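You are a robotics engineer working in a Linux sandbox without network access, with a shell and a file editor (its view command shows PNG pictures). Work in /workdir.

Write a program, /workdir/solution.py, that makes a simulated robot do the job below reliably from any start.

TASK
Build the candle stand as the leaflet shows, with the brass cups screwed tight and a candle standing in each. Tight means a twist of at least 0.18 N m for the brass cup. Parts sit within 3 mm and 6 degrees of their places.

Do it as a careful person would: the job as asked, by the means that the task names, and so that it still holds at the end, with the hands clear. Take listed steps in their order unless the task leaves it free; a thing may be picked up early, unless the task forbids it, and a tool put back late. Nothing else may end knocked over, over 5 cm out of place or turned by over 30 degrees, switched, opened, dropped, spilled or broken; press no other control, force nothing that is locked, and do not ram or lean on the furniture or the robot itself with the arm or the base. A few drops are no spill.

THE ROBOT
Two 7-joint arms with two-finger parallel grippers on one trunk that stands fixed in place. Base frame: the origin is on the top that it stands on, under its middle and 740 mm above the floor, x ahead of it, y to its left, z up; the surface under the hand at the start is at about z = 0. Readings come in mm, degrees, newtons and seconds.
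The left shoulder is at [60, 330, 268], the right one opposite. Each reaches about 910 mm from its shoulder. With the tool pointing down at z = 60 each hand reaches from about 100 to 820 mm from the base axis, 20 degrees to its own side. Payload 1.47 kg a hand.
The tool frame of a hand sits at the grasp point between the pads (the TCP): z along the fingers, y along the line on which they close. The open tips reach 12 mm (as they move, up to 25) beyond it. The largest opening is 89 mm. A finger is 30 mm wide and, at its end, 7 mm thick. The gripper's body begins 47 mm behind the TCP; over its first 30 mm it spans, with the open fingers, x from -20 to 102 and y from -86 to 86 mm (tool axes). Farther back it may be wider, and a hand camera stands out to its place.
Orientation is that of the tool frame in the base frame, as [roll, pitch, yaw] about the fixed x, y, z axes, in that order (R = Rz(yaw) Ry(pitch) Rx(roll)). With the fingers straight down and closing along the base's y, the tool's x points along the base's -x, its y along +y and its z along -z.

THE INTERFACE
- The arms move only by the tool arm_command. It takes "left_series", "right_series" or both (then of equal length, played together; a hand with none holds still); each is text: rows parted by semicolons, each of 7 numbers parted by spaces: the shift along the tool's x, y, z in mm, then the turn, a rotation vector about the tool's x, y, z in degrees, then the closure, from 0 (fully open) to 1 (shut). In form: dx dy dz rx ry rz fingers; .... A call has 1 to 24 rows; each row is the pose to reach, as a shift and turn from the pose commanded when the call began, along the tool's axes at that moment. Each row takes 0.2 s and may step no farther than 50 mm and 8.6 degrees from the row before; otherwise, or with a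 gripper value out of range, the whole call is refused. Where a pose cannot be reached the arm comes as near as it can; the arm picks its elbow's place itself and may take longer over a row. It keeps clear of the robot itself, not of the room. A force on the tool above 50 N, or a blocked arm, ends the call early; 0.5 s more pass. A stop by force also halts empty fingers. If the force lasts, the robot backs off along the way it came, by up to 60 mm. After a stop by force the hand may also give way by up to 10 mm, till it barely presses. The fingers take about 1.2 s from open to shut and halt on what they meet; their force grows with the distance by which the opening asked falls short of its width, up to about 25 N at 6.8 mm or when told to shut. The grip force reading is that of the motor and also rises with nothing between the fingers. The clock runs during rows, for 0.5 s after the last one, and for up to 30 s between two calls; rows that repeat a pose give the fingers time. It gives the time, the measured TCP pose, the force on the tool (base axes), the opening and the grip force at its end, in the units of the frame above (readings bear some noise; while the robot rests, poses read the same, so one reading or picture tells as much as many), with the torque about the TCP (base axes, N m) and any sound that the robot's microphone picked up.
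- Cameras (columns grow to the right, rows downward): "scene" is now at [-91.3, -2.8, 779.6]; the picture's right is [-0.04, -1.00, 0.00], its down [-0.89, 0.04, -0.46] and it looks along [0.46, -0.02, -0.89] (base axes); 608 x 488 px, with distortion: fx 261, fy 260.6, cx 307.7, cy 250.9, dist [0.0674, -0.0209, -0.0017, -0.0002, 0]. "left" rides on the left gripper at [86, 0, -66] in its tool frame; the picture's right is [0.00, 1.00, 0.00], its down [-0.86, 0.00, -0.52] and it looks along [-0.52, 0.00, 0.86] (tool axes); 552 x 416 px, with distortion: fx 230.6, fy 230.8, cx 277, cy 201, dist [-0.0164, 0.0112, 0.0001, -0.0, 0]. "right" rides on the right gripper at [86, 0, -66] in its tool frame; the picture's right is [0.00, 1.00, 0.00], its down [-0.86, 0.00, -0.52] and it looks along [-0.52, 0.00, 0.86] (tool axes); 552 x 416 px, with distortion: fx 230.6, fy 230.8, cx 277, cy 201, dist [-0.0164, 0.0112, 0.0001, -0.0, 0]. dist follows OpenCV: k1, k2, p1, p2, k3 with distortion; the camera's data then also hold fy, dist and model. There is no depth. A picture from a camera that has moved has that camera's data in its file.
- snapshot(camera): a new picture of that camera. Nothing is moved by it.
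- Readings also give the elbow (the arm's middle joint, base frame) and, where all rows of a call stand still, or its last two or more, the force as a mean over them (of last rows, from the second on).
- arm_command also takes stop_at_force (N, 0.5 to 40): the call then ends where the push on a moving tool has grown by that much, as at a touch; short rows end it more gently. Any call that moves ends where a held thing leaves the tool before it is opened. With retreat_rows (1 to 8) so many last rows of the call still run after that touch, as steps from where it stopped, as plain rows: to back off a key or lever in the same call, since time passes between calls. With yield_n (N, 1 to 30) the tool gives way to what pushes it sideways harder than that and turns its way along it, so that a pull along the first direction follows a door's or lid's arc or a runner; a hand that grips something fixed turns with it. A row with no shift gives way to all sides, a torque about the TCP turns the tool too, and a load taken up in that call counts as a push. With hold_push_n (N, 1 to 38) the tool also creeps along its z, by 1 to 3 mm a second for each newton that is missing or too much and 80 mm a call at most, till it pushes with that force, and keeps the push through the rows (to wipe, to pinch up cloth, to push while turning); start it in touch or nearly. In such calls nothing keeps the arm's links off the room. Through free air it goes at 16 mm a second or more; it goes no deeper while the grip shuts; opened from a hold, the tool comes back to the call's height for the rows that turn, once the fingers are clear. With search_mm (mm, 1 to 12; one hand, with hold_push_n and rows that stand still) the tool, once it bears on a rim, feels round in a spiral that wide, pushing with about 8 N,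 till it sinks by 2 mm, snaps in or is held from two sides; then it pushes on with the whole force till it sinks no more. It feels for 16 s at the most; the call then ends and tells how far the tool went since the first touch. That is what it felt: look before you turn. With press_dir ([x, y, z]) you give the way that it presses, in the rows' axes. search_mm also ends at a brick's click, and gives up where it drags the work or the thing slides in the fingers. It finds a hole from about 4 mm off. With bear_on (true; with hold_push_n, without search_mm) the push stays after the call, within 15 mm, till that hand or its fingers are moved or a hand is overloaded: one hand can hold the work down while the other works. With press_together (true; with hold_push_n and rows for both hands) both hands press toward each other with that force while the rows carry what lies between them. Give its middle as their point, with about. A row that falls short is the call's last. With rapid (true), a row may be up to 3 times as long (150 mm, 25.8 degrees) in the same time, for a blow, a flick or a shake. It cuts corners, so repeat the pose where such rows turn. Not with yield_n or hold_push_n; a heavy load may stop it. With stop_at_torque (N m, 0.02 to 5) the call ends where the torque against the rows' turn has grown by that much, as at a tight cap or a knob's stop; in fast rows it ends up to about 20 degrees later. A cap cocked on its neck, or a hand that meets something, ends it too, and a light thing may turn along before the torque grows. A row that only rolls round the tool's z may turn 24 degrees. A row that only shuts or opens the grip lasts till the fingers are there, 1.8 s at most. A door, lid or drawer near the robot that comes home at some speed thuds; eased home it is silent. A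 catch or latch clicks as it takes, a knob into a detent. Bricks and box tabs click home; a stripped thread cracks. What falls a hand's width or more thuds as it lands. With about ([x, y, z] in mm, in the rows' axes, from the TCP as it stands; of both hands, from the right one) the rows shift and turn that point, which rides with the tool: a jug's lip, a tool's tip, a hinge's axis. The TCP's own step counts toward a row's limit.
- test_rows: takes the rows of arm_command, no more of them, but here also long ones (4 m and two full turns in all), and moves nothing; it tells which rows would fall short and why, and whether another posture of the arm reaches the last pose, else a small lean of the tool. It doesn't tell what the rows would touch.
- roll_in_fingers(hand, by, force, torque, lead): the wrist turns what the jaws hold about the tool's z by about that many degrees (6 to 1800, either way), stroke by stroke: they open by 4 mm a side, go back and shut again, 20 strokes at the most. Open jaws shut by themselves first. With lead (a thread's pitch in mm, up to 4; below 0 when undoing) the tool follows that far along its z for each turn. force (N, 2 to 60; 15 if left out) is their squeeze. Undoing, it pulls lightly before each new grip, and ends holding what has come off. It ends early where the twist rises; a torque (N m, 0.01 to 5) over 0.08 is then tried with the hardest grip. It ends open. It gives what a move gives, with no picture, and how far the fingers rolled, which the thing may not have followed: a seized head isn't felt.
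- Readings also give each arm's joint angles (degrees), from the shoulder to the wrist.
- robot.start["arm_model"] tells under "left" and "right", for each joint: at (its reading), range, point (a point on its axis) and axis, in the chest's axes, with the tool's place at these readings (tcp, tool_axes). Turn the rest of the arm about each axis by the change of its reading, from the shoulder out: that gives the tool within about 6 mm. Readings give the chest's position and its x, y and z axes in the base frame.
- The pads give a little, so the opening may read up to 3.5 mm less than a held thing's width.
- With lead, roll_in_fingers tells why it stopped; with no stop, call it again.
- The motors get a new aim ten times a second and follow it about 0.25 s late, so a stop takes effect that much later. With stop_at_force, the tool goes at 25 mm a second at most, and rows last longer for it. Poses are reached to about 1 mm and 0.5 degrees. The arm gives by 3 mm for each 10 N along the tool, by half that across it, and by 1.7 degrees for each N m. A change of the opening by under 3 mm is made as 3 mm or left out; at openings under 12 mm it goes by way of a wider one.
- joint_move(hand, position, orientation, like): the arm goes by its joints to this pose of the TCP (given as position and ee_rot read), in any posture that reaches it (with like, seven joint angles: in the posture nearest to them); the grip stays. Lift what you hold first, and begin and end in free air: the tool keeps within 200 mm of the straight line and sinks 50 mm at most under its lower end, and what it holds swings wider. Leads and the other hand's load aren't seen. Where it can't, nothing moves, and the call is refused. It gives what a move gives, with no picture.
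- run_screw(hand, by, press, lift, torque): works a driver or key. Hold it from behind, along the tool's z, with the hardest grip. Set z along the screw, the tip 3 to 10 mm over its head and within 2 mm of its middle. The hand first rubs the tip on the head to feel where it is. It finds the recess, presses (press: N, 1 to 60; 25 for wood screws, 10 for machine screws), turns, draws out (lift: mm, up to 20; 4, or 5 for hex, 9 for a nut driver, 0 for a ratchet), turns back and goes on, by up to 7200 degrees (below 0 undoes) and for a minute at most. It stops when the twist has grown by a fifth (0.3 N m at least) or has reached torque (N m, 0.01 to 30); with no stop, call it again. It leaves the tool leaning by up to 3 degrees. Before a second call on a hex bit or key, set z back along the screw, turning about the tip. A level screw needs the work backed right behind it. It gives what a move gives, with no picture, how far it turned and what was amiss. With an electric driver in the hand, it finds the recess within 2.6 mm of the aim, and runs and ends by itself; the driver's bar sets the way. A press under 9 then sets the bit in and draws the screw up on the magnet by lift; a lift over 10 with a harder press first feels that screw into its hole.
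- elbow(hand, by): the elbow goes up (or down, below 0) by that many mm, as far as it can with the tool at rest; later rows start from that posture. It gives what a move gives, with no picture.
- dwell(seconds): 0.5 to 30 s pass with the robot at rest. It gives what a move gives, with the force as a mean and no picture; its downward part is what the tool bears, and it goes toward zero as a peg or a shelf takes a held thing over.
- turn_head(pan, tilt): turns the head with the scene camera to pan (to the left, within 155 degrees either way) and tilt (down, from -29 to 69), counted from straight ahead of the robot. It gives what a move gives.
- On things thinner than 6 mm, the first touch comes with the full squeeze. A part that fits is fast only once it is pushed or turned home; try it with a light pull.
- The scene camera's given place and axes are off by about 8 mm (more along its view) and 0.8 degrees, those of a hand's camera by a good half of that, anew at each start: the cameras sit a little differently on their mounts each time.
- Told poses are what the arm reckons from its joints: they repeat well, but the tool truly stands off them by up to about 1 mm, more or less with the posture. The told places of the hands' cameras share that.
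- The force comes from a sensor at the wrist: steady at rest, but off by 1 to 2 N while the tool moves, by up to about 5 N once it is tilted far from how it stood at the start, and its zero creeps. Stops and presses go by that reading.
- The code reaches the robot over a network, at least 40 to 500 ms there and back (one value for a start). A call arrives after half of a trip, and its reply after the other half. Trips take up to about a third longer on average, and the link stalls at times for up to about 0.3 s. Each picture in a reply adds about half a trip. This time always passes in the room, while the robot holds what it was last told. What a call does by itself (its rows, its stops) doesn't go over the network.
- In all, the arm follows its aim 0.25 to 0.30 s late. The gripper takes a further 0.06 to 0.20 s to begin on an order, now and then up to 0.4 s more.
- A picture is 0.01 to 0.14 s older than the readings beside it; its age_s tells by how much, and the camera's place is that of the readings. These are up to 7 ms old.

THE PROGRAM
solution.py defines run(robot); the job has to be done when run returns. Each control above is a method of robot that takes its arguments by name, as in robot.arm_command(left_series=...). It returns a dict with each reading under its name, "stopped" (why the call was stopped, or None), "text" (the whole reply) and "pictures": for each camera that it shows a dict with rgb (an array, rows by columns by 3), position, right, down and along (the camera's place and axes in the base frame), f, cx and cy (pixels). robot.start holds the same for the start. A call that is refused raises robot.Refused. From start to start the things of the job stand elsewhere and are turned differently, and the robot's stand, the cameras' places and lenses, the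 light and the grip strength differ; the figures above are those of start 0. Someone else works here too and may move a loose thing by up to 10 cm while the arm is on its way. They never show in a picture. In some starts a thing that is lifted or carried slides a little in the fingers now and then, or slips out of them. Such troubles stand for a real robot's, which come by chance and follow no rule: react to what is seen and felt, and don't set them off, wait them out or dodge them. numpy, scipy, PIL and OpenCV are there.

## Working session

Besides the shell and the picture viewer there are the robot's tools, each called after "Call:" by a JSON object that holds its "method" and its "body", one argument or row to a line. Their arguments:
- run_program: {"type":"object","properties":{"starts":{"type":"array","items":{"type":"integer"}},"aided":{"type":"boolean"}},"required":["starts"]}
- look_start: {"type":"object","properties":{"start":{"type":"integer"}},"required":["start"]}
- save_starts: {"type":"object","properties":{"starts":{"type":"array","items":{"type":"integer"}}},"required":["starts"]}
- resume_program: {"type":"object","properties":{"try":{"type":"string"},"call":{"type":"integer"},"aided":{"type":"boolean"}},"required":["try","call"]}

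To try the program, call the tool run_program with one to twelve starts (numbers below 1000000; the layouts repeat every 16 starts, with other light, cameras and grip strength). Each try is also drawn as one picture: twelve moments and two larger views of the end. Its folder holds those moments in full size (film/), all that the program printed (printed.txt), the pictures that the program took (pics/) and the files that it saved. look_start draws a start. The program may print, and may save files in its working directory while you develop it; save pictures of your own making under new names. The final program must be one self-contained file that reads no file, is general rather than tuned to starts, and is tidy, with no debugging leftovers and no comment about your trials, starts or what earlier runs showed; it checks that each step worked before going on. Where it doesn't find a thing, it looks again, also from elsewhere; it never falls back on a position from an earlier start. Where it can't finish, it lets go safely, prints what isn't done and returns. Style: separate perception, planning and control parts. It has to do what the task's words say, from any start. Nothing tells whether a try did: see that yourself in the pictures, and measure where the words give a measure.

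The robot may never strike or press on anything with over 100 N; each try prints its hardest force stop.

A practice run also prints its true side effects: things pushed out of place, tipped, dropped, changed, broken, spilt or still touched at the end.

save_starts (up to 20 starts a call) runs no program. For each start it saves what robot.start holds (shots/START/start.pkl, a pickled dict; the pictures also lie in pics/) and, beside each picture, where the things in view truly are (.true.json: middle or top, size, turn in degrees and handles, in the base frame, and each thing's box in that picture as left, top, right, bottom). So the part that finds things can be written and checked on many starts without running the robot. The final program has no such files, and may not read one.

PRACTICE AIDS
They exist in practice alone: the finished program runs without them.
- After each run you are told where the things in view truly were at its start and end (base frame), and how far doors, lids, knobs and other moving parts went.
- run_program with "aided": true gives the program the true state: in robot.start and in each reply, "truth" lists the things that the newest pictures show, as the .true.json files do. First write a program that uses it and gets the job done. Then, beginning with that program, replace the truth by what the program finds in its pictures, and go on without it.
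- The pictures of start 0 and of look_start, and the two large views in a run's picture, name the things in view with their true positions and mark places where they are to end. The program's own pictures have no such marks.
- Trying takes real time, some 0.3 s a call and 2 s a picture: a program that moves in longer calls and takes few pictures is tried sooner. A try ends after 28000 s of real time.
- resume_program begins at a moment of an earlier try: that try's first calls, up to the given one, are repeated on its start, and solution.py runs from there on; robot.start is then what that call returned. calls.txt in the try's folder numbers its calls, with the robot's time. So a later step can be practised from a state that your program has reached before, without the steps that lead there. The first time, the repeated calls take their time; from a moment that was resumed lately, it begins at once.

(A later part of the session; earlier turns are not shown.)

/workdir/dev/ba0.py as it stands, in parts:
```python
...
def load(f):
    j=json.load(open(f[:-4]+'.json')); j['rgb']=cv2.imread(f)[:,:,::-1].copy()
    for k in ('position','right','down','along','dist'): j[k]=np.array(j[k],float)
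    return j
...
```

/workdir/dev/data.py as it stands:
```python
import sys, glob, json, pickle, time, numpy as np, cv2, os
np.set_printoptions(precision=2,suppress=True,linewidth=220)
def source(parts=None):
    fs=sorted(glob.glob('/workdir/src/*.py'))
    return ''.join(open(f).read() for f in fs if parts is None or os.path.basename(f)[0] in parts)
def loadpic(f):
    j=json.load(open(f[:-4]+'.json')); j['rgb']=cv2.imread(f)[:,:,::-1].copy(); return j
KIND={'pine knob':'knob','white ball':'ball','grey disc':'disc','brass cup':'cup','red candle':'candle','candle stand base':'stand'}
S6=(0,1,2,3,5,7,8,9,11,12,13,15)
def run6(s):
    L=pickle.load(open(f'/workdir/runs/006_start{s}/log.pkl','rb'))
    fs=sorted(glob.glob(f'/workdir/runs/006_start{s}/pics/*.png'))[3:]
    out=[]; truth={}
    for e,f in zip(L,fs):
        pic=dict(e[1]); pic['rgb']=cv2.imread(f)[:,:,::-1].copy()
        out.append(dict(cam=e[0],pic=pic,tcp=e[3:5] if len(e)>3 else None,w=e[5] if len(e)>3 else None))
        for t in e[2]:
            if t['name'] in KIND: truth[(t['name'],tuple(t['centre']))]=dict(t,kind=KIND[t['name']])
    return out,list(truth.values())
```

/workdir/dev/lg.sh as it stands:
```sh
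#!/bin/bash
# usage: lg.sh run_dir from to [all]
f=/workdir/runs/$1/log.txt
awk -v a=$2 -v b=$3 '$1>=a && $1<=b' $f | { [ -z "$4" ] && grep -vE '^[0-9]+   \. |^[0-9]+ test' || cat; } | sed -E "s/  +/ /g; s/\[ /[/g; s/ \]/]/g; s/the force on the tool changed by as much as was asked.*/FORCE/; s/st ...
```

```bash
cd /workdir; cat src/c_detect.py
```

```text
# Redness and yellowness of each paint against the green board, and their spread across and along the
# direction in which the colour of the light shifts them.
PAINTS = {
    'board': ((0.0, 0.01), 0.035, 0.09), 'table': ((0.36, 0.38), 0.04, 0.07), 'grey': ((0.15, 0.02), 0.04, 0.10),
    'pine': ((0.54, 0.59), 0.06, 0.09), 'brass': ((0.44, 1.05), 0.14, 0.20), 'red': ((0.88, 0.49), 0.11, 0.11),
    'dark': ((0.40, 0.20), 0.06, 0.07),
}
LIGHT_AXES = np.array([[0.8, 0.6], [-0.6, 0.8]], np.float32)


def board_tint(views):
    """The colour in which a camera shows the board, the greenest large thing in its pictures."""
    colours = np.vstack([v.colour[v.blind == 0][::7] for v in views])
    colours = colours[colours[:, 0] > np.percentile(colours[:, 0], 20), 1:]
    across = colours @ LIGHT_AXES[:, 0]
    return np.median(colours[across < np.percentile(across, 6) + 0.035], axis=0)


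def classify(view, tint):
    """Gives a view its paints: for each, the likelihood that a pixel has it."""
    chroma = cv2.GaussianBlur(view.colour, (0, 0), 0.6)[..., 1:] - tint
    across, along = cv2.split(chroma.astype(np.float32) @ LIGHT_AXES)
    fits = {}
    for name, (mean, narrow, wide) in PAINTS.items():
        a, b = map(float, np.array(mean) @ LIGHT_AXES)
        fits[name] = (1 + (((across - a) / narrow) ** 2 + ((along - b) / wide) ** 2) / 5) ** -3.5
    total = sum(fits.values()) + 1e-3
    view.paint = {name: value / total for name, value in fits.items()}


CELL = 4.0
GRID = np.stack(np.meshgrid(np.arange(-200, 900, CELL), np.arange(-860, 760, CELL), indexing='ij'), -1)


def top_view(view, image, z):
    """An image laid on the ground plan at height z, and the cells that the view shows."""
    points = np.dstack([GRID, np.full(GRID.shape[:2], z)])
    pixels = view.project(points)
    steep = np.linalg.norm(GRID - view.camera.p[:2], axis=2) < 2.4 * (view.camera.p[2] - z)
    seen = view.shows(pixels) & steep & (view.camera.local(points)[..., 2] > 20)
    return sample(image, pixels) * seen, seen.astype(np.float32)


def fused_top_view(views, paints, z):
    """For each cell, the sum over the views of the likelihood of these paints, and the number of views."""
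    layers = [top_view(v, sum(v.paint[name] for name in paints), z) for v in views]
    return sum(cover for cover, _ in layers), sum(seen for _, seen in layers)


def annulus(inner, outer):
    n = int(outer / CELL)
    r = np.hypot(*np.mgrid[-n:n + 1, -n:n + 1]) * CELL
    kernel = ((r >= inner) & (r <= outer)).astype(np.float32)
    return kernel / kernel.sum()


def peaks(score, least, apart):
    """The cells of the ground plan where a score peaks, best first."""
    found = []
    cells = np.argwhere((score >= cv2.dilate(score, np.ones((3, 3)))) & (score > least))
    for i, j in sorted(cells, key=lambda c: -score[c[0], c[1]]):
        if all(np.linalg.norm(GRID[i, j] - GRID[other]) > apart for other in found):
            found.append((i, j))
    return found


def blob_score(view, paint):
    """For each cell of the ground plan, how much it shows a patch of this paint about as large as a bead."""
    cover, seen = top_view(view, view.paint[paint], 22.0)
    core, ring = annulus(0, 17), annulus(32, 42)
    around = cv2.filter2D(cover, -1, ring) / (cv2.filter2D(seen, -1, ring) + 0.05)
    return cv2.filter2D(cover, -1, core) - around


def upright_candles(views):
    """Places on the ground plan where a candle stands in the rack."""
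    layers = [fused_top_view(views, ['red'], z) for z in (40.0, 60.0, 80.0, 100.0, 116.0)]
    shares = [cover / np.maximum(seen, 1) for cover, seen in layers]
    score = cv2.GaussianBlur(np.prod(shares, axis=0) ** 0.2, (0, 0), 1.3)
    return [GRID[cell] for cell in peaks(score, 0.4, 35)]


@dataclass
class Board:
    """The work board: its middle and its half sizes."""
    pose: Pose
    half: np.ndarray

    def inside(self, xy):
        """How far within the board's edge these places lie; below 0 outside."""
        local = (np.asarray(xy)[..., :2] - self.pose.p[:2]) @ self.pose.R[:2, :2]
        return (self.half - np.abs(local)).min(-1)

    def ground(self, xy):
        return BOARD_TOP * (self.inside(xy) > 0)

    def resting(self, shape, xy, R=np.eye(3)):
        """The pose in which a shape at this place and turn touches the board or the table."""
        points = shape.cloud @ R.T
        return Pose([xy[0], xy[1], np.max(self.ground(points[:, :2] + xy[:2]) - points[:, 2])], R)


def largest_patch(mask):
    count, labels, stats, _ = cv2.connectedComponentsWithStats(mask.astype(np.uint8))
    if count < 2:
        return np.zeros((0, 2), np.float32)
    return GRID[labels == 1 + stats[1:, cv2.CC_STAT_AREA].argmax()].astype(np.float32)


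def rectangle(points, z):
    """The smallest rectangle round some places: its frame, with x along the long side, and its half sizes."""
    centre, size, angle = cv2.minAreaRect(points)
    return Pose([*centre, z], turn(Z * (angle + 90 * (size[1] > size[0])))), np.sort(size)[::-1] / 2 + CELL / 3


def find_board(views):
    cover, seen = fused_top_view(views, ['board'], BOARD_TOP)
    green = cv2.morphologyEx((cover > 0.35 * seen + 0.2).astype(np.uint8), cv2.MORPH_OPEN, np.ones((3, 3)))
    patch = largest_patch(green)
    return Board(*rectangle(patch, BOARD_TOP)) if len(patch) > 2000 else None


@dataclass
class Room:
    """What stands round the table: walls at its far and right edges, and the leaflet leaning back."""
    far: float
    right: float
    left: float
    leaflet: tuple      # x of its front foot, and the y that it spans


def find_room(views, board):
    """Takes whatever does not look like the table or the board for a wall or the leaflet."""
    layers = [top_view(v, v.paint['board'] + v.paint['table'], 0.0)[0] for v in views]
    bare = np.max([cv2.GaussianBlur(layer, (0, 0), 1.0) for layer in layers], axis=0) > 0.6
    bare = cv2.morphologyEx(bare.astype(np.uint8), cv2.MORPH_OPEN, np.ones((5, 5))) | (board.inside(GRID) > -8)
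    shown = np.max([top_view(v, v.paint['board'], 0.0)[1] for v in views], axis=0) > 0
    patch = largest_patch(bare)
    xs, ys = GRID[:, 0, 0], GRID[0, :, 1]
    beside = patch[np.abs(patch[:, 0] - board.pose.p[0]) < 150]
    far, right, left = np.percentile(patch[:, 0], 99.7), *np.percentile(beside[:, 1], [0.3, 99.7])
    beyond = (bare == 0) & (xs > board.pose.p[0])[:, None]
    front = np.where(beyond.any(0), xs[beyond.argmax(0)], xs[-1])
    covered = shown & (bare == 0)
    deep = np.array([covered[(xs >= x) & (xs < x + 110), j].mean() > 0.9 for j, x in enumerate(front)])
    near = deep & (front < far - 120) & (ys > right + 60) & (ys < left - 60)
    closed = cv2.morphologyEx(near[None].astype(np.uint8), cv2.MORPH_CLOSE, np.ones((1, 9)))[0]
    runs = [list(run) for on, run in itertools.groupby(range(len(ys)), lambda j: closed[j]) if on]
    span = max(runs, key=len, default=[])
    if len(span) < 25:
        return Room(far, right, left, (far, 0.0, 0.0))
    return Room(far, right, left, (np.percentile(front[span], 15) - CELL, ys[span[0]], ys[span[-1]]))


def paint_share(targets, pose):
    """How much of a shape's picture has its paint."""
    total = count = 0.0
    for view, shape in targets:
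        inner = pose.apply(np.vstack([piece.mean(0) + (piece[::3] - piece.mean(0)) * k
                                      for piece in shape.pieces for k in (0.45, 0.8)]))
        pixels = view.project(inner)
        seen = view.shows(pixels)
        total += sample(view.paint[shape.paint], pixels[None])[0, seen].sum()
        count += seen.sum()
    return total / max(count, 20)


BORE_LEANS = np.array([turn(Z * heading) @ turn(Y * lean) for lean in range(1, 79, 2) for heading in np.arange(0, 360, 120 / lean)])


def bore_direction(view, centre):
    """The direction from a ball's middle to the darkest spot on it, and how much darker than its rim that spot is."""
    frames = swing(Z, unit(view.camera.p - centre)) @ BORE_LEANS
    pixels = view.project(centre + lathe((2.5, 17.1), (6.8, 17.8))[::5] @ frames.transpose(0, 2, 1))
    light = sample(view.colour[..., 0], pixels)
    depth = (np.sort(light[:, 8:], 1)[:, 2] - light[:, :8].mean(1)) * view.shows(pixels[:, :8]).all(1)
    return frames[depth.argmax(), :, 2], float(depth.max())


def facing_bore(views, pose):
    """A ball's pose, turned if its bore is not where the views should show it; and whether they show it well."""
    way, depth, view = max(((*bore_direction(view, pose.p), view) for view in views), key=lambda spot: spot[1])
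    shown = depth > max(0.25, 0.17 * view.scale(pose.p))
    if not shown:
        way, toward = pose.axis, unit(views[0].camera.p - pose.p)
        plain = abs(toward @ way) > max(0.37, 0.45 / views[0].scale(pose.p))
        if plain and views[0].shows(views[0].project(pose.p + way * np.sign(toward @ way) * 17)):
            way = unit(np.cross(toward, np.cross(way, toward)))
    full = shown and angle_between(way, view.camera.p - pose.p) < 66
    way = way * np.sign(way @ pose.axis + 1e-6)
    if angle_between(way, pose.axis) > (10 if full else 14):
        pose = Pose(pose.p, swing(pose.axis, way) @ pose.R)
    return pose, full


@dataclass(eq=False)
class Sighting:
    kind: str
    pose: Pose
    quality: float


def rated_fit(targets, start, freedom, prior=None):
    """Fits a body and rates the fit by its edges and its paint."""
    pose, support = fit(targets, start, freedom, prior)
    return pose, support * min(1.0, paint_share(targets, pose) / 0.6)


def fit_part(views, kind, start, freedom, prior=None):
    """Fits a part and rates the fit. A ball's outline tells little of its axis, so that is taken from its bore."""
    shape, prior = SHAPES[kind], prior or start
    if kind == 'ball' and freedom[3:].any():
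        shifts, outline = freedom * np.repeat([[1], [0]], 3, axis=0), Shape(shape.paint, shape.pieces)
        start, shown = facing_bore(views, fit([(view, outline) for view in views], start, shifts, prior)[0])
        freedom, prior = freedom if shown else shifts, Pose(prior.p, start.R)
    return rated_fit([(view, shape) for view in views], start, freedom, prior)


def appraise(views, kind, start, freedom, prior=None):
    pose, quality = fit_part(views, kind, start, freedom, prior)
    axis = -pose.axis if SHAPES[kind].two_way and pose.axis[2] < 0 else pose.axis
    return Sighting(kind, Pose(pose.p, swing(Z, axis)), quality)


def distinct(sightings):
    """The best of each group of sightings that share a place."""
    kept = []
    for s in sorted(sightings, key=lambda s: -s.quality):
        if all(np.linalg.norm(s.pose.p - other.pose.p) > 25 for other in kept):
            kept.append(s)
    return kept


def centred(view, shape, pose, reach):
    """A pose moved over the ground, by up to about reach mm, to where the contour fits best; and how well."""
    shift, votes = best_shift(view, shape, pose, max(3.0, reach * view.scale(pose.p)))
    return Pose(view.at_height(view.project(pose.p) + shift, pose.p[2]), pose.R), votes


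def leaning_axes(kind):
    """Directions in which a part's axis may come to rest."""
    leans = {'knob': (35, 70, 100, 180), 'cup': (55, 85, 110, 180), 'disc': (24,), 'candle': (90,)}[kind]
    return [turn(Z * heading) @ turn(Y * lean) @ Z for lean in leans
            for heading in (range(0, 360, 15 if kind == 'candle' else 30) if lean < 180 else (0,))]


def examine_upright(views, kind, xy, board):
    """The best fit of a part that stands upright at about xy, on the board or on the table."""
    shape, edge = SHAPES[kind], board.inside(xy)
    grounds = [z for z, possible in ((BOARD_TOP, edge > -20), (0.0, edge < 20)) if possible]
    starts = [centred(views[0], shape, Pose([*xy[:2], z + shape.height / 2]), 14)[0] for z in grounds]
    return max((appraise(views, kind, start, leeway(10, 0.5, 0)) for start in starts), key=lambda s: s.quality)


def examine(views, kind, xy, board):
    """The pose of a loose part of this kind at about xy: upright if that explains the views, else leaning."""
    shape, view = SHAPES[kind], views[0]
    upright = examine_upright(views, kind, xy, board)
    if kind == 'ball' or upright.quality > 0.8:
        starts = [upright.pose]
    else:
        tries = [centred(view, shape, board.resting(shape, xy, swing(Z, axis)), 14) for axis in leaning_axes(kind)]
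        starts = [pose for pose, _ in sorted(tries, key=lambda t: -t[1])[:3]] + [upright.pose]
    leaning = max((appraise(views, kind, s, leeway(10, 2.0, 15), board.resting(shape, s.p, s.R)) for s in starts),
                  key=lambda s: s.quality)
    if leaning.pose.tilt > 9 and leaning.quality > upright.quality + (-0.02 if kind == 'ball' else 0.05):
        return leaning
    return upright


def find_parts(views, board, wanted, kinds, look=examine):
    """The loose parts of these kinds that the views show at the places that wanted(xy) accepts."""
    found = []
    for paint in sorted({SHAPES[kind].paint for kind in kinds}):
        scores = np.array([blob_score(view, paint) for view in views])
        for cell in peaks(np.sort(scores, axis=0)[-2:].mean(0), 0.3, 30):
            if not wanted(GRID[cell]):
                continue
            merit = scores[(slice(None),) + cell]
            order = np.argsort([-m * np.sqrt(v.scale([*GRID[cell], 22])) for m, v in zip(merit, views)])
            clear = [views[k] for k in order[:3] if merit[k] > 0.5 * merit[order[0]]]
            best = max((look(clear, kind, GRID[cell], board) for kind in SHAPES if SHAPES[kind].paint == paint),
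                       key=lambda s: s.quality)
            if best.quality > 0.45 and best.kind in kinds:
                found.append(best)
    return distinct(found)


RACKED_CANDLE = Shape('red', [np.maximum(SHAPES['candle'].cloud, (-np.inf, -np.inf, RACK_DEPTH - 58))])


def examine_candle(views, near):
    """A candle that stands in the rack at about this pose; the rack hides its foot."""
    pose, quality = rated_fit([(view, RACKED_CANDLE) for view in views], near, leeway(5, 0.3, 0))
    return Sighting('candle', pose, quality)


def standing_candles(views):
    height = RACK_TOP - RACK_DEPTH + SHAPES['candle'].height / 2
    return [examine_candle(views, Pose([*xy, height])) for xy in upright_candles(views)]


def lying_candles(views, board):
    shape = SHAPES['candle']
    cover, seen = fused_top_view(views, ['red'], BOARD_TOP + shape.radius)
    count, labels = cv2.connectedComponents((cover > 0.4 * seen + 0.1).astype(np.uint8))
    found = []
    for patch in (GRID[labels == k].astype(np.float32) for k in range(1, count)):
        if len(patch) > 60:
            frame, _ = rectangle(patch, 0.0)
            starts = [board.resting(shape, frame.p, swing(Z, end * frame.R[:, 0])) for end in (1, -1)]
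            fits = [appraise(views, 'candle', start, leeway(10, 2, 5, 10)) for start in starts]
            found.append(max(fits, key=lambda s: s.quality))
    return [s for s in found if s.quality > 0.45]


def find_held(view, tool, kind, expected):
    """How a part lies in the fingers, given how it should lie (both in tool axes); and how well that fits.

    One picture tells little of the distance. So a part that is off is taken either to have been gripped beside
    its middle, at the expected height, or to have slid down.
    """
    view, shape, start = view.unshaded(), SHAPES[kind], tool @ expected
    (x, y, _), still = tool.R.T, np.zeros(3)
    level = unit(np.cross(y, Z))
    down = np.cross(y, level)

    def fitted(guess, aside, slide, lean):
        freedom = np.array([[*level * aside, *still], [*down * slide, *still], [*y * 0.3, *still],
                            [*still, *y * lean], [*still, *x * (2 if kind == 'ball' else 0.5)]]).T
        return fit_part([view], kind, guess, freedom, start)

    def merit(found):
        pose, quality = found
        return quality - 0.012 * np.linalg.norm(pose.p - start.p) - 0.003 * angle_between(pose.axis, start.axis)

    near = fitted(start, 2, 0.15, 3)
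    if merit(near) < 0.88:
        shifts = [(down * k, 0.5, 5) for k in (2, 4.5, 7, 10, 13)] + [(level * k, 5, 0.15) for k in (-10, -7, -4, 4, 7, 10)]
        leans = (0,) if kind == 'ball' else (0, -10, 10, -22, 22, -40, 40)
        guesses = [(Pose(start.p + shift, turn(y * lean) @ start.R), aside, slide)
                   for shift, aside, slide in shifts + [(still, 2, 0.15)] for lean in leans]
        rough = [merit((guess, best_shift(view, shape, guess, 3.0)[1])) for guess, _, _ in guesses]
        far = max((fitted(*guesses[k], 10) for k in np.argsort(rough)[-6:]), key=merit)
        near = far if merit(far) > merit(near) + 0.03 else near
    return tool.inverse() @ near[0], near[1]


def rod_shape(rod, foot):
    length = ROD_LENGTHS[rod]
    return Shape('steel', [lathe((3.9, foot), (3.9, length - 2), (2.3, length)) + X * ROD_SPOTS[rod]])


def base_target(view, pose):
    """The base's outline, less its glossy sides where they mirror the board toward this camera."""
    eye, half = pose.local(view.camera.p), np.array([BASE_LENGTH, BASE_WIDTH]) / 2
    mirrors = []
    for k in (0, 1):
        if -5 < abs(eye[k]) - half[k] < 0.55 * eye[2]:
            spans = [(-half[0], half[0]), (-half[1], half[1])]
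            spans[k] = np.sign(eye[k]) * (half[k] + np.array([-4, 4]))
            mirrors.append(pose.apply(block(*spans, (0, -BASE_HEIGHT))))
    return view.without(mirrors), BASE


def rough_base(views):
    """The frame of the stand, roughly, from the dark patch that its base makes."""
    height = BOARD_TOP + BASE_HEIGHT
    cover, seen = fused_top_view(views, ['dark'], height)
    dark = cv2.morphologyEx((cover > 0.45 * seen + 0.1).astype(np.uint8), cv2.MORPH_OPEN, np.ones((3, 3)))
    patch = largest_patch(cv2.morphologyEx(dark, cv2.MORPH_CLOSE, np.ones((9, 9))))
    if len(patch) < 500:
        return None
    return fit([(view, BASE) for view in views], rectangle(patch, height)[0], leeway(20, 2, 0.5, 8),
               reaches=(12, 9, 6, 4))[0]
```

```bash
cd /workdir; cat src/b_vision.py; cat dev/hook.py; cat dev/r.py; cat dev/lv.sh
```

```text
# ======================================================================================
# Perception
# ======================================================================================

def sample(image, pixels):
    """Bilinear samples of an image at an (n, m, 2) array of pixels."""
    return cv2.remap(image, pixels.astype(np.float32), None, cv2.INTER_LINEAR, borderMode=cv2.BORDER_REPLICATE)


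class View:
    """A picture without distortion, and the camera that took it."""

    def __init__(self, picture, mount):
        self.focal = np.array([picture['f'], picture.get('fy', picture['f'])], float)
        self.centre = np.array([picture['cx'], picture['cy']], float)
        lens = np.array([[self.focal[0], 0, self.centre[0]], [0, self.focal[1], self.centre[1]], [0, 0, 1]])
        self.rgb = cv2.undistort(np.ascontiguousarray(picture['rgb'], np.uint8), lens,
                                 np.array(picture.get('dist', np.zeros(5)), float))
        self.size = np.array(self.rgb.shape[1::-1])
        axes = np.stack([picture['right'], picture['down'], picture['along']], 1)
        self.told = Pose(picture['position'], nearest_rotation(axes))
        self.remount(mount)
        self.smooth = cv2.GaussianBlur(self.rgb.astype(np.float32), (0, 0), 0.7) + 8
        self.level = cv2.GaussianBlur(self.smooth, (0, 0), 3.0)
        r, g, b = cv2.split(np.log(self.smooth))
        self.colour = cv2.merge([(r + g + b) / 3, r - g, (r + g) / 2 - b])  # lightness, redness, yellowness
        self.blind = np.zeros(self.rgb.shape[:2], np.uint8)
        self.paint = {}
        self.shade = 0.12   # a step in shade counts for less than one in colour, since shadows make such steps too

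    def remount(self, mount):
        self.camera = self.told @ Pose().nudged(mount)

    def project(self, points, camera=None):
        local = (camera or self.camera).local(points)
        return local[..., :2] / np.maximum(local[..., 2:], 5) * self.focal + self.centre

    def ray(self, pixel):
        return unit(self.camera.R @ np.r_[(pixel - self.centre) / self.focal, 1])

    def at_height(self, pixel, z):
        ray = self.ray(pixel)
        return self.camera.p + ray * (z - self.camera.p[2]) / min(ray[2], -1e-3)

    def scale(self, point):
        """Pixels to the mm at a point."""
        return self.focal[0] / max(self.camera.local(point)[2], 5)

    def without(self, clouds):
        """The same view, blind also where these convex point clouds cover it."""
        mask = np.zeros_like(self.blind)
        for cloud in clouds:
            if self.camera.local(cloud)[:, 2].mean() > 5:
                hull = cv2.convexHull(np.clip(self.project(cloud), -4000, 4000).round().astype(np.int32))
                cv2.fillConvexPoly(mask, hull, 1)
        rest = copy.copy(self)
        rest.blind = self.blind | cv2.dilate(mask, np.ones((3, 3), np.uint8))
        return rest

    def unshaded(self):
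        """The same view, for a thing off the ground, along whose outline no shadow falls."""
        view = copy.copy(self)
        view.shade = 0.33
        return view

    def shows(self, pixels):
        """Which of these pixels lie in the picture and are not covered."""
        inside = ((pixels > 2) & (pixels < self.size - 3)).all(-1)
        u, v = np.moveaxis(np.clip(pixels, 0, self.size - 1).round().astype(int), -1, 0)
        return inside & (self.blind[v, u] == 0)


def hull_samples(view, cloud, spacing):
    """Evenly spaced points on the outline of a convex cloud, their outward picture normals, and the outline."""
    pixels = view.project(cloud).astype(np.float32)
    corner = cv2.convexHull(pixels, returnPoints=False)[:, 0]
    following = np.roll(corner, -1)
    sides = pixels[following] - pixels[corner]
    lengths = np.linalg.norm(sides, axis=1) + 1e-9
    ends = np.cumsum(lengths)
    along = np.linspace(0, ends[-1], int(np.clip(ends[-1] / spacing, 12, 160)), endpoint=False)
    k = np.searchsorted(ends, along, side='right')
    rest = ((ends[k] - along) / lengths[k])[:, None]
    normals = np.c_[sides[k, 1], -sides[k, 0]] / lengths[k, None]
    return rest * cloud[corner[k]] + (1 - rest) * cloud[following[k]], normals, pixels[corner]


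def contour(view, shape, pose):
    """The visible edges of a shape: points, picture normals, and which of them are dark on the inside."""
    outlines = [hull_samples(view, pose.apply(piece), 2.0) for piece in shape.pieces]
    found = []
    for own, (points, normals, _) in enumerate(outlines):
        keep = np.ones(len(points), bool)
        for other, (_, _, hull) in enumerate(outlines):
            if other != own:
                keep &= [cv2.pointPolygonTest(hull, tuple(p), True) < -0.7 for p in view.project(points)]
        found.append((points[keep], normals[keep], np.full(keep.sum(), shape.paint == 'dark')))
    if shape.bore:
        for end in (1, -1) if shape.two_way else (1,):
            ring = pose.apply(lathe((shape.bore[0], end * shape.bore[1])))
            if angle_between(end * pose.axis, view.camera.p - ring.mean(0)) < 66:
                points, normals, _ = hull_samples(view, ring, 1.5)
                found.append((points, normals, np.ones(len(points), bool)))
    points, normals, dark = (np.concatenate(column) for column in zip(*found))
    seen = view.shows(view.project(points))
    return points[seen], normals[seen], dark[seen]


EDGE_STEP = 0.5
GLARE = 0.3     # pixels by which light bleeds into a dark thing
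EDGE_MIX = np.array([[1, 1, 1], [1, -1, 0], [0.25, 0.25, -0.5]], np.float32).T


def edge_profiles(view, paint, points, normals, dark, reach):
    """Edge strength along each normal, from -reach to reach pixels; higher where the paint ends outward."""
    steps = np.arange(-reach, reach + 0.01, EDGE_STEP)
    line = view.project(points)[:, None] + normals[:, None] * steps[:, None]
    out = normals[:, None]
    change = (sample(view.smooth, line + out) - sample(view.smooth, line - out)) / sample(view.level, line) @ EDGE_MIX
    strength = np.linalg.norm(change * (view.shade, 1, 1), axis=2)
    liking = np.ones_like(strength)
    if paint in view.paint:
        ending = sample(view.paint[paint], line - 2 * out) - sample(view.paint[paint], line + 2 * out)
        liking = np.clip(0.4 + ending, 0.15, 1.0)
    strength[dark], liking[dark] = np.maximum(change[dark, :, 0], 0) * 0.18, 1.0
    return steps, strength, liking


def best_shift(view, shape, pose, reach):
    """The shift in the picture, up to reach pixels, that lays most of a contour on edges, and that share."""
    points, normals, dark = contour(view, shape, pose)
    if len(points) < 8:
        return np.zeros(2), 0.0
    steps, strength, liking = edge_profiles(view, shape.paint, points, normals, dark, 1.5 * reach + 1)
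    grid = np.arange(-reach, reach + 0.01, max(0.7, reach / 12))
    shifts = np.stack(np.meshgrid(grid, grid), -1).reshape(-1, 2)
    index = np.clip(np.round((shifts @ normals.T - steps[0]) / EDGE_STEP).astype(int), 0, len(steps) - 1)
    votes = (np.tanh(strength / 0.12) * liking)[np.arange(len(points)), index].mean(1)
    return shifts[votes.argmax()], float(votes.max())


def edge_offsets(view, paint, points, normals, dark, reach):
    """For each contour point: how far out its edge lies (pixels), and a weight from 0 to 1."""
    steps, strength, liking = edge_profiles(view, paint, points, normals, dark, reach + 1)
    inner = strength[:, 1:-1]
    peak = (inner >= strength[:, :-2]) & (inner >= strength[:, 2:])
    merit = np.sqrt(strength) * liking * np.exp(-0.5 * (steps / reach) ** 2)
    k = (merit[:, 1:-1] * peak).argmax(1) + 1
    each = np.arange(len(k))
    before, top, after = strength[each, k - 1], strength[each, k], strength[each, k + 1]
    fraction = np.clip((after - before) / (2 * np.maximum(2 * top - before - after, 1e-6)), -0.5, 0.5)
    weight = np.clip((top * liking[each, k] - 0.02) / 0.06, 0, 1) * peak.any(1)
    return steps[k] + fraction * EDGE_STEP + GLARE * dark, weight


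def fit(targets, start, freedom, prior=None, reaches=(4, 3, 2, 1.5, 1.5)):
    """Lays the contours of a rigid body on the edges in some views.

    Each target is a view and a shape in the body's frame. The columns of freedom (6 x n) are the shifts
    and turns by which the body may plausibly differ from the prior pose.
    Returns the pose and the share of the contours that lies on edges.
    """
    pose, prior, support = start, prior or start, 0.0
    for reach in reaches:
        rows, misses, weights = [], [], []
        for view, shape in targets:
            points, normals, dark = contour(view, shape, pose)
            if len(points) < 6:
                continue
            miss, weight = edge_offsets(view, shape.paint, points, normals, dark, reach)
            local = view.camera.local(points)
            gain = normals * view.focal / local[:, 2:]
            push = np.c_[gain, -(gain * local[:, :2]).sum(1) / local[:, 2]] @ view.camera.R.T
            rows.append(np.c_[push, np.radians(np.cross(points - pose.p, push))] @ freedom)
            misses.append(miss)
            weights.append(weight)
        if not rows:
            return pose, 0.0
        rows, misses, weights = np.vstack(rows), np.concatenate(misses), np.concatenate(weights)
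        away = np.linalg.lstsq(freedom, np.r_[pose.p - prior.p, turn_vector(pose.R @ prior.R.T)], rcond=None)[0]
        step = np.zeros(len(away))
        for _ in range(4):
            w = weights / (1 + ((misses - rows @ step) / (0.35 * reach)) ** 2)
            step = np.linalg.solve(rows.T * w @ rows + np.eye(len(step)), rows.T * w @ misses - away)
        pose = pose.nudged(freedom @ step)
        support = float(np.mean(weights / (1 + ((misses - rows @ step) / 1.1) ** 4)))
    return pose, support


def leeway(shift, rise, lean, spin=0.0):
    """Plausible departures along and about the base axes."""
    amounts = np.array([shift, shift, rise, lean, lean, spin], float)
    return np.diag(amounts)[:, amounts > 0]


def finger_tip(opening):
    """How far the finger tips reach beyond the TCP."""
    return 25 - 55 * (1 - np.sqrt(1 - (opening / 110 - 0.148) ** 2))


def hand_clouds(opening, slack):
    """The parts of a hand that its own camera sees, in tool axes, each grown by slack."""
    tip, inner = finger_tip(opening), opening / 2 - slack
    wide, narrow = (-15 - slack, 15 + slack), (-12 - slack, 12 + slack)
    clouds = [block((-25, 24 + slack), (-56, 56), (-60, -45 + slack))]
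    for side in (-1, 1):
        clouds.append(block(wide, side * np.array([inner, opening / 2 + 12 + slack]), (tip - 37, tip + slack)))
        clouds.append(np.vstack([block(narrow, side * np.array([inner + 2, opening / 2 + 17]), (tip - 45, tip - 33)),
                                 block(narrow, side * np.array([14, 58 + opening / 3]), (-60, tip - 66))]))
    return clouds


ARM_FEET = {'left': np.array([60.0, 330.0, 0.0]), 'right': np.array([60.0, -330.0, 0.0])}
ROBOT_CLOUDS = [lathe((53, 0), (53, 45)), block((-135, 72), (-28, 28), (45, 106)),
                np.vstack([block((-45, 22), (-20, 20), (100,)), block((-100, -35), (-20, 20), (330,))])]
for foot in ARM_FEET.values():
    ROBOT_CLOUDS += [lathe((66, 0), (66, 14)) + foot, lathe((52, 0), (56, 300)) + foot,
                     block((-95, 0), (-25, 25), (5, 45)) + foot]


import time as _time, pickle as _pickle, traceback as _tb
np.set_printoptions(precision=1, suppress=True, linewidth=250)
_L = dict(f=None, job=None, n=2, t0=_time.time(), shots=[], calls=0, sb=[])
def log(*a):
    if _L['f'] is None: _L['f'] = open('log.txt', 'w', buffering=1)
    t = _L['job'].link.readings['clock'] if _L['job'] else 0
    if a[0] == 'SETBACK': _L['sb'].append('%.0f %s' % (t, str(a[1])[:60]))
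    print('%.0f' % t, *a, file=_L['f'])
def log_call(link, control, args):
    _L['calls'] += 1
    r = link.readings; side = args.get('hand') or [k for k in args if k.endswith('_series')][0].split('_')[0]
    extra = [l[:170] for l in r['text'].split('\n') if not l.startswith(('left_', 'right_', 'clock', 'chest', 'head', 'left joints', 'right joints', 'truth'))]
    opts = {k: v for k, v in args.items() if k not in ('hand', 'position', 'orientation', 'like', 'press_dir') and not k.endswith('_series')}
    log('  .', _L['calls'], control[:5], side[0], r[side + '_position'], 'w', r[side + '_width'], 'F', r[side + '_ft_force'], 'q', np.round(r[side + '_joint angles']).astype(int), opts or '', *extra)
def log_shot(hand, reply):
    _L['n'] += 1; _L['calls'] += 1
    job = _L['job']; ld = job.load
    truth = [(t['name'], t['centre'], t['yaw'], t['tilt']) for t in reply.get('truth', [])]
    pic = {k: v for k, v in reply['pictures'][hand.side].items() if k != 'rgb'}
    w = job.world
    _L['shots'].append(dict(n=_L['n'], side=hand.side, pic=pic, tool=(hand.pose.p, hand.pose.R), w=hand.opening, truth=truth,
        load=ld and (ld.kind, ld.grip.p, ld.grip.R), stand=w.stand and (w.stand.p, w.stand.R), seated=[w.seats.index(s) for s in w.seated],
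        loose=[(s.kind, s.pose.p, s.pose.R) for s in w.loose], clock=job.link.readings['clock'], rider=w.rider))
    near = [t for t in truth if np.linalg.norm(np.array(t[1][:2]) - hand.pose.p[:2]) < 40 or t[0].endswith('base')]
    log('  pic', _L['n'], hand.side[0], *['%s%s y%.0f T%s' % (t[0].split()[-1], [int(v) for v in t[1]], t[2], t[3]) for t in near])
    _dump()
def _dump():
    job = _L['job']; w = job.world
    _pickle.dump(dict(shots=_L['shots'], cams={s: (c.mount, c.tint) for s, c in job.cameras.items()},
        board=w.board and (w.board.pose.p, w.board.pose.R, w.board.half), room=w.room and (w.room.far, w.room.right, w.room.left, w.room.leaflet), rack=w.rack and (w.rack.p, w.rack.R)), open('shots.pkl', 'wb'))
def log_world(w):
    log('WORLD stand', w.stand.p, 'tilt %.1f' % w.stand.tilt, 'missing', w.missing(), *['%s%s T%.0f q%.2f' % (s.kind, s.pose.p.round().astype(int), s.pose.tilt, s.quality) for s in w.loose])
def log_begin(job):
    _L['job'] = job
def log_end(job):
    _dump()
    print('t %.0f wall %.0f cpu %.0f' % (job.link.readings['clock'], _time.time() - _L['t0'], _time.process_time()), *_L['sb'][:8], sep='|')
class _Abort(Exception): pass
_log0, _run0 = log, run
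def log(*a):
    _log0(*a)
    if _L['job'] and (len(_L['sb']) > 9 or _L['job'].link.readings['clock'] > 1300 or sum('tight' in s for s in _L['sb']) > 1): raise _Abort()
def run(robot):
    try: _run0(robot)
    except _Abort:
        print('ABORTED'); log_end(_L['job'])
# replay helpers
import sys; sys.path.insert(0,'/workdir/dev')
from data import *
def log(*a):
    if VERB: print(*a)
VERB=True
exec(source('abcde'))
def load_run(r):
    D=pickle.load(open(f'/workdir/runs/{r}/shots.pkl','rb')); D['run']=r
    D['cam']={}
    for s,(m,t) in D['cams'].items():
        c=Camera(); c.mount,c.tint,c.slack=m,t,1.5; D['cam'][s]=c
    fs=sorted(glob.glob(f'/workdir/runs/{r}/pics/*.png'),key=lambda f:int(f.split('/')[-1].split('_')[0]))
    fs=[f for f in fs if not f.split('/')[-1].startswith('000')]
    for s,f in zip(D['shots'],fs): s['file']=f
    D['by']={s['n']:s for s in D['shots']}
    return D
def shot_of(D,s):
    pic=dict(s['pic']); pic['rgb']=cv2.imread(s['file'])[:,:,::-1].copy()
    return Shot(pic,Pose(*s['tool']),s['w'])
def view_of(D,s):
    if isinstance(s,int): s=D['by'][s]
    return D['cam'][s['side']].develop(shot_of(D,s))
def world_of(D,s):
    if isinstance(s,int): s=D['by'][s]
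    w=World(); w.board=Board(Pose(*D['board'][:2]),D['board'][2]); w.room=Room(*D['room']); w.rack=D['rack'] and Pose(*D['rack'])
    w.stand=s['stand'] and Pose(*s['stand']); w.seated=[w.seats[k] for k in s['seated']]
    w.loose=[Sighting(k,Pose(p,R),0.9) for k,p,R in s['loose']]
    return w
def zoom(v,items,at,half=None,S=400,txt='',gain=1.4):
    c=v.project(at); half=half or 34*v.scale(at); s=S/2/half
    M=np.array([[-s,0,S/2+s*c[0]],[0,-s,S/2+s*c[1]]])
    src=np.clip(v.rgb[:,:,::-1]*gain,0,255).astype(np.uint8); src[v.blind>0,0]=np.minimum(src[v.blind>0,0],200)+50
    im=cv2.warpAffine(src,M,(S,S),flags=cv2.INTER_CUBIC)
    for k,(sh,pose) in enumerate(items):
        P,N,B=contour(v,sh,pose)
        for p in v.project(P): cv2.circle(im,tuple((M@np.r_[p,1]).round().astype(int)),1,[(255,0,255),(0,255,0),(0,255,255)][k%3],-1)
    cv2.putText(im,txt,(3,12),0,0.42,(0,255,255))
    return im
def grid(ims,cols,out='/workdir/dev/v.png'):
    ims=list(ims)
    while len(ims)%cols: ims.append(np.zeros_like(ims[0]))
    cv2.imwrite(out,np.vstack([np.hstack(ims[k:k+cols]) for k in range(0,len(ims),cols)]))
def held_truth(s):
    tool=Pose(*s['tool']); c=[t for t in s['truth'] if KIND.get(t[0])==s['load'][0] and np.linalg.norm(tool.p-t[1])<70]
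    return c and (tool.local(c[0][1]),c[0][3])
#!/bin/bash
# compact log view
W=${W:-220} /workdir/dev/lg.sh "$@" | sed -E 's/base\[[^]]*\] y[-0-9]* T0//' | grep -vE "^[0-9]+ pic [0-9]+ [lr] *$|track|rod-check|stroke"
```

```bash
cd /workdir; cat dev/lg.sh; cat dev/ed.py; grep -n SETBACK runs/013_start18/log.txt | cut -c1-250 | head; grep -n "FETCH ball" runs/013_start18/log.txt | cut -c1-250
```

```text
#!/bin/bash
# usage: lg.sh run_dir from to [all]
f=/workdir/runs/$1/log.txt
awk -v a=$2 -v b=$3 '$1>=a && $1<=b' $f | { [ -z "$4" ] && grep -vE '^[0-9]+   \. |^[0-9]+ test' || cat; } | sed -E "s/  +/ /g; s/\[ /[/g; s/ \]/]/g; s/the force on the tool changed by as much as was asked.*/FORCE/; s/stopped in row/row/; s/ \((left|right) hand\)//; s/'//g; s/stop_at_//; s/the commanded pose.*//" | cut -c1-${W:-210}
import re
def sub(f,a,b):
    f='/workdir/src/'+{'a':'a_common.py','b':'b_vision.py','c':'c_detect.py','d':'d_world.py','e':'e_plan.py','f':'f_control.py','g':'g_job.py'}.get(f,f)
    s=open(f).read(); assert s.count(a)==1,(f,s.count(a),a); open(f,'w').write(s.replace(a,b))
def redef(f,name,new):
    """replace a top-level def/class or a method (name like '    def foo') up to the next def of the same or lower indent"""
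    f='/workdir/src/'+{'a':'a_common.py','b':'b_vision.py','c':'c_detect.py','d':'d_world.py','e':'e_plan.py','f':'f_control.py','g':'g_job.py'}[f]
    L=open(f).read().split('\n'); ind=len(name)-len(name.lstrip())
    i,=[k for k,l in enumerate(L) if l.startswith(name+'(') or l.startswith(name+':')]
    j=i+1
    while j<len(L) and (not L[j].strip() or len(L[j])-len(L[j].lstrip())>ind): j+=1
    while not L[j-1].strip(): j-=1
    L[i:j]=new.strip('\n').split('\n') if new else []
    if not new:
        while i<len(L) and not L[i].strip(): del L[i]
    open(f,'w').write('\n'.join(L))
87:117 SETBACK the knob is not where it was
300:328 SETBACK the right hand did not get through (None)
302:329 SETBACK the right hand did not get through (None)
304:330 SETBACK the right hand did not get through (None)
306:332 SETBACK the right hand did not get through (None)
308:333 SETBACK the right hand did not get through (None)
310:334 SETBACK the right hand did not get through (None)
312:335 SETBACK the right hand did not get through (None)
314:336 SETBACK the right hand did not get through (None)
169:194 FETCH ball [ 351.9 -409.7   26.7] tilt 0 right cost 2.4 lean 0 pitch 0 [0.  0.  9.7] True
208:232 FETCH ball [543. -94.  26.] tilt 0 right cost 2.1 lean 0 pitch 0 [0.  0.  9.7] True
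288:312 FETCH ball [  96.  -244.2   18. ] tilt 0 right cost 9.2 lean 38 pitch 38 [ 0.   0.  16.7] True
```

```bash
cd /workdir; W=330 dev/lv.sh 013_start18 312 332 all; python3 - <<'E'
import pickle
s=pickle.load(open('/workdir/shots/0/start.pkl','rb'))
print(s['arm_model']['right']['range'])
E
```

```text
312 . 163 arm_c r [303.1, -74.3, 211.9] w 61.5 F [0.2, -0.2, -0.3] q [46 -21 0 140 0 62 1] 
312 pic 52 r  disc[302, -75, 81] y-140 T0 knob[302, -75, 54] y153 T0
312 best q 0.73 0.9509920291885399
312 SEATED disc on the middle rod 1.0
312 FETCH ball [96. -244.2 18.] tilt 0 right cost 9.2 lean 38 pitch 38 [0. 0. 16.7] True
316 . 165 joint r [100.5, -236.1, 229.9] w 61.5 F [0.5, -0.1, -1.3] q [61 -42 2 153 2 107 1] 
316 test every row is in reach
318 . 166 arm_c r [100.8, -235.8, 230.0] w 58.5 F [0.7, -0.1, -1.3] q [60 -42 2 152 2 107 1] 
318 pic 53 r  ball[95, -244, 18] y-172 T0
318 refit ball [95.8 -244.7 18.] [-0.2 -0.6 0.] tilt 0/1 e 0.93 q 0.83
321 . 168 arm_c r [100.7, -236.2, 86.6] w 58.5 F [0.5, -0.4, -0.6] q [60 -25 4 168 3 74 0] 
321 pic 54 r  ball[95, -244, 18] y-172 T0
321 refit ball [95.9 -244.1 17.9] [0.1 0.6 -0.1] tilt 0/2 e 0.63 q 0.57
325 . 170 arm_c r [101.4, -235.4, 31.0] w 58.5 F [0.6, -0.3, -1.1] q [59 -10 4 170 3 58 0] {force: 6}
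327 . 171 arm_c r [101.3, -235.4, 31.1] w 39.6 F [0.6, -0.3, -0.8] q [59 -10 4 170 3 58 0] 
328 . 172 arm_c r [101.2, -235.5, 43.0] w 39.6 F [0.4, -0.4, -1.2] q [59 -14 4 169 3 62 0] right hand out of reach, approached as far as the arm can: row 2 (row 2: the arm would meet the robots body; short by 15.0 mm and 0.0 degrees)
328 SETBACK the right hand did not get through (None)
329 . 173 arm_c r [101.2, -235.5, 42.9] w 39.6 F [0.5, -0.1, -1.4] q [59 -14 4 170 3 62 0] right hand out of reach, approached as far as the arm can: row 1 (row 1: the arm would meet the robots body; short by 26.0 mm and 0.0 degrees)
329 SETBACK the right hand did not get through (None)
330 . 174 arm_c r [101.2, -235.5, 42.9] w 39.6 F [0.7, -0.4, -1.5] q [59 -14 4 170 3 62 0] right hand out of reach, approached as far as the arm can: row 1 (row 1: the arm would meet the robots body; short by 26.0 mm and 0.0 degrees)
330 SETBACK the right hand did not get through (None)
332 . 175 arm_c r [101.2, -235.5, 42.9] w 39.6 F [0.4, -0.4, -1.2] q [59 -14 4 170 3 62 0] right hand out of reach, approached as far as the arm can: row 1 (row 1: the arm would meet the robots body; short by 26.0 mm and 0.0 degrees)
332 SETBACK the right hand did not get through (None)
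[[-175.0, 175.0], [-116.0, 118.0], [-175.0, 175.0], [-3.0, 181.0], [-175.0, 175.0], [-95.0, 178.0], [-175.0, 175.0]]
```

```bash
cd /workdir; ls runs/013_start18/ runs/013_start18/film; sed -n 168,176p runs/013_start18/calls.txt | cut -c1-250
```

```text
runs/013_start18/:
calls.txt
film
film.png
log.txt
pics
printed.txt
shots.pkl
solution.py

runs/013_start18/film:
00_0s.png
01_21s.png
02_44s.png
03_77s.png
04_94s.png
05_112s.png
06_143s.png
07_172s.png
08_202s.png
09_240s.png
10_303s.png
11_346s.png
168 296.3 s snapshot
169 298.5 s arm_command
170 301.1 s arm_command
171 301.5 s snapshot
172 303.4 s arm_command
173 305.5 s arm_command
174 308.6 s arm_command
175 310.2 s arm_command
176 311.9 s arm_command
```

View /workdir/runs/013_start18/film/11_346s.png

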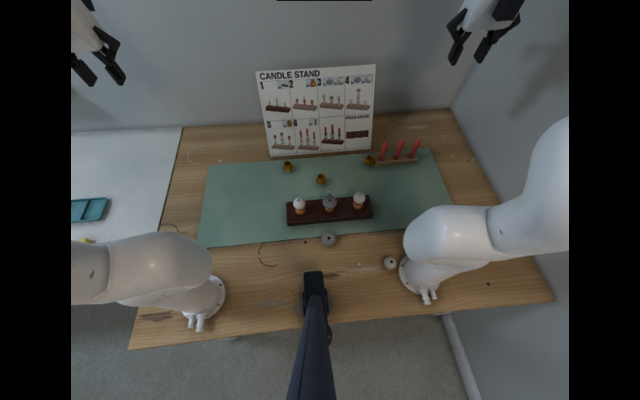

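```bash
cd /workdir; sed -n 177,196p runs/013_start18/calls.txt | cut -c1-250; W=330 dev/lv.sh 013_start18 336 350 all
```

```text
177 312.2 s snapshot
178 315.7 s joint_move
179 316.1 s test_rows
180 317.7 s arm_command
181 318.1 s snapshot
182 320.6 s arm_command
183 321.0 s snapshot
184 324.7 s arm_command
185 326.9 s arm_command
186 328.3 s arm_command
187 329.4 s arm_command
188 330.5 s arm_command
189 331.6 s arm_command
190 332.6 s arm_command
191 333.7 s arm_command
192 334.8 s arm_command
193 335.9 s arm_command
194 336.3 s snapshot
195 337.7 s arm_command
196 339.5 s arm_command
336 . 179 arm_c r [101.2, -235.5, 42.9] w 39.6 F [0.6, -0.4, -1.4] q [59 -14 4 170 3 62 0] right hand out of reach, approached as far as the arm can: row 1 (row 1: the arm would meet the robots body; short by 26.0 mm and 0.0 degrees)
336 SETBACK the right hand did not get through (None)
336 pic 55 r  ball[96, -245, 30] y-172 T0
336 held ball [0.2 0.1 17.5] [0.3 0.1 0.8] pitch 37.6/37.6 q 0.44 at [96. -244.6 28.9] w 39.6 39.6
338 . 181 arm_c r [101.2, -235.5, 42.9] w 39.6 F [0.4, -0.3, -1.1] q [59 -14 4 170 3 62 0] right hand out of reach, approached as far as the arm can: row 1 (row 1: the arm would meet the robots body; short by 26.0 mm and 0.0 degrees)
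340 . 182 arm_c r [100.9, -235.4, 30.9] w 39.6 F [0.5, -0.2, -1.5] q [59 -10 4 170 3 58 0] {force: 4} row 5: FORCE
341 . 183 arm_c r [101.0, -235.3, 31.0] w 53.2 F [0.6, -0.2, -1.0] q [59 -10 4 170 3 58 0] 
343 . 184 arm_c r [100.1, -235.9, 200.7] w 53.2 F [0.8, -0.1, -1.2] q [58 -41 4 157 3 101 0] 
346 . 185 joint r [450.3, -401.8, 450.1] w 53.2 F [0.4, -0.3, -0.3] q [-9 -11 -1 92 0 99 -10] 
```

```bash
cd /workdir; grep -nE "FETCH|SETBACK|refit" runs/013_start23/log.txt | sed -E 's/  +/ /g' | cut -c1-200 | head -40; cat dev/h4.py
```

```text
33:46 FETCH knob [424.9 155.2 25.9] tilt 0 left cost 1.3 lean 0 pitch 0 [0. 0. 9.6] True
38:65 refit knob [424.8 155.3 25.9] [-0.2 0.1 -0. ] tilt 0/0 e 0.97 q 0.97
41:67 refit knob [425.2 155.2 25.9] [ 0.5 -0.1 -0. ] tilt 0/0 e 0.89 q 0.89
74:94 FETCH knob [373.2 396.4 25.9] tilt 0 left cost 3.9 lean 0 pitch 0 [0. 0. 9.6] True
79:100 refit knob [373.9 396.1 25.9] [ 0.7 -0.3 -0. ] tilt 0/0 e 0.99 q 0.99
82:102 refit knob [374.9 396.3 25.9] [ 1. 0.2 -0. ] tilt 0/0 e 0.90 q 0.89
115:129 FETCH knob [112.8 180. 17. ] tilt 0 left cost 10.7 lean 23 pitch 23 [ 6.7 0. 12.3] True
120:133 refit knob [112.7 180.8 17. ] [-0.1 0.8 -0. ] tilt 0/0 e 0.76 q 0.68
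123:136 refit knob [113. 180. 17.] [ 0.3 -0.7 0. ] tilt 0/0 e 0.63 q 0.33
124:136 SETBACK the knob is not where it was
160:186 FETCH knob [112.9 180. 16.9] tilt 0 left cost 11.1 lean 23 pitch 23 [ 6.7 0. 12.3] True
165:198 refit knob [112.6 180.5 16.9] [-0.3 0.4 -0. ] tilt 0/0 e 0.70 q 0.65
168:200 refit knob [112.8 180.5 16.9] [0.2 0.1 0. ] tilt 0/0 e 0.59 q 0.32
169:200 SETBACK the knob is not where it was
205:250 FETCH knob [113.1 180.2 17. ] tilt 0 left cost 11.1 lean 23 pitch 23 [ 6.7 0. 12.3] True
210:262 refit knob [112.8 180.6 17. ] [-0.3 0.4 -0. ] tilt 0/0 e 0.71 q 0.66
213:265 refit knob [112.8 180.1 17. ] [ 0. -0.5 0. ] tilt 0/0 e 0.62 q 0.31
214:265 SETBACK the knob is not where it was
250:315 FETCH knob [112.8 180. 16.9] tilt 0 left cost 11.1 lean 23 pitch 23 [ 6.7 0. 12.3] True
255:326 refit knob [112.7 180.5 16.9] [-0.1 0.5 -0. ] tilt 0/0 e 0.75 q 0.66
258:329 refit knob [113.1 179.9 16.9] [ 0.4 -0.6 0. ] tilt 0/0 e 0.60 q 0.34
259:329 SETBACK the knob is not where it was
295:378 FETCH knob [112.7 180. 17. ] tilt 0 left cost 11.1 lean 23 pitch 23 [ 6.7 0. 12.3] True
300:390 refit knob [112.5 180.5 17. ] [-0.2 0.5 -0. ] tilt 0/0 e 0.73 q 0.66
303:392 refit knob [113. 179.5 17. ] [ 0.5 -1. -0. ] tilt 0/0 e 0.60 q 0.32
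304:392 SETBACK the knob is not where it was
340:442 FETCH knob [112.6 180.3 17.1] tilt 0 left cost 10.6 lean 23 pitch 23 [ 4.7 0. 12.3] True
345:455 refit knob [112.4 180.6 17.1] [-0.3 0.3 -0. ] tilt 0/0 e 0.71 q 0.65
348:458 refit knob [113. 179.9 17.1] [ 0.6 -0.7 -0. ] tilt 0/0 e 0.63 q 0.36
349:458 SETBACK the knob is not where it was
385:508 FETCH knob [112.8 179.9 16.9] tilt 0 left cost 11.1 lean 23 pitch 23 [ 6.7 0. 12.3] True
390:520 refit knob [112.7 180.3 16.9] [-0.1 0.4 -0. ] tilt 0/0 e 0.70 q 0.66
393:522 refit knob [112.9 179.9 16.9] [ 0.2 -0.4 -0. ] tilt 0/0 e 0.64 q 0.34
394:522 SETBACK the knob is not where it was
430:572 FETCH knob [112.6 180. 16.9] tilt 0 left cost 11.1 lean 23 pitch 23 [ 6.7 0. 12.3] True
435:584 refit knob [112.5 180.7 16.9] [-0.1 0.7 -0. ] tilt 0/0 e 0.74 q 0.67
438:587 refit knob [113. 180.1 16.8] [ 0.6 -0.6 -0. ] tilt 0/0 e 0.62 q 0.34
439:587 SETBACK the knob is not where it was
from r import *
import r
r.VERB=False
ims=[]
for a in sys.argv[1:]:
    run,ns=a.split(':'); D=load_run(run)
    for n in map(int,ns.split(',')):
        s=D['by'][n]; tool=Pose(*s['tool'])
        if s['load']:
            v=D['cam'][s['side']].develop(shot_of(D,s),tool.p)
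            kind,p,R=s['load']; g=Pose(p,R)
            f,q=find_held(v,tool,kind,g)
            ims.append(zoom(v,[(SHAPES[kind],tool@g),(SHAPES[kind],tool@f)],tool.apply(p),half=(60 if kind=='candle' else 34)*v.scale(tool.apply(p)),txt='%d %.0f/%.0f q%.2f %s'%(n,pitch_of(g),pitch_of(f),q,held_truth(s)),gain=1.2))
        else:
            w=world_of(D,s); part=min(w.loose,key=lambda l:np.linalg.norm(l.pose.p-tool.p-tool.axis*30))
            at=part.pose.p; v=w.clear_of_stand(D['cam'][s['side']].develop(shot_of(D,s),at),at); old=part.pose
            r.VERB=True; ok=w.refit(v,part); r.VERB=False
            ims.append(zoom(v,[(SHAPES[part.kind],old),(SHAPES[part.kind],part.pose)],at,half=70*v.scale(at),txt='%d %s'%(n,ok),gain=1.2))
grid(ims,3)
```

```bash
cd /workdir; sed -n 115,124p runs/013_start23/log.txt | sed -E 's/  +/ /g' | cut -c1-200; cd dev; python3 h4.py 013_start23:24,25,26
```

```text
129 FETCH knob [112.8 180. 17. ] tilt 0 left cost 10.7 lean 23 pitch 23 [ 6.7 0. 12.3] True
132 . 72 joint l [112.5, 181.4, 230.5] w 49.6 F [0.3, -0.2, -0.2] q [ 70 -45 2 152 0 96 -4] 
132 test every row is in reach
133 . 73 arm_c l [112.5, 181.5, 229.4] w 54.4 F [-0.2, -0.4, 0.0] q [ 70 -45 2 152 0 95 -4] 
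133 pic 27 l base[252, 76, 83] y-90 T0 knob[113, 180, 17] y66 T0
133 refit knob [112.7 180.8 17. ] [-0.1 0.8 -0. ] tilt 0/0 e 0.76 q 0.68
136 . 75 arm_c l [112.7, 182.5, 85.4] w 54.4 F [0.1, -0.4, 0.1] q [ 69 -31 3 169 0 64 -4] 
136 pic 28 l base[252, 76, 83] y-90 T0 knob[113, 180, 17] y66 T0
136 refit knob [113. 180. 17.] [ 0.3 -0.7 0. ] tilt 0/0 e 0.63 q 0.33
136 SETBACK the knob is not where it was
refit cup [370.53 250.9   27.28] [-0.55  0.06  0.02] tilt 0/0 e 0.99 q 0.99
```

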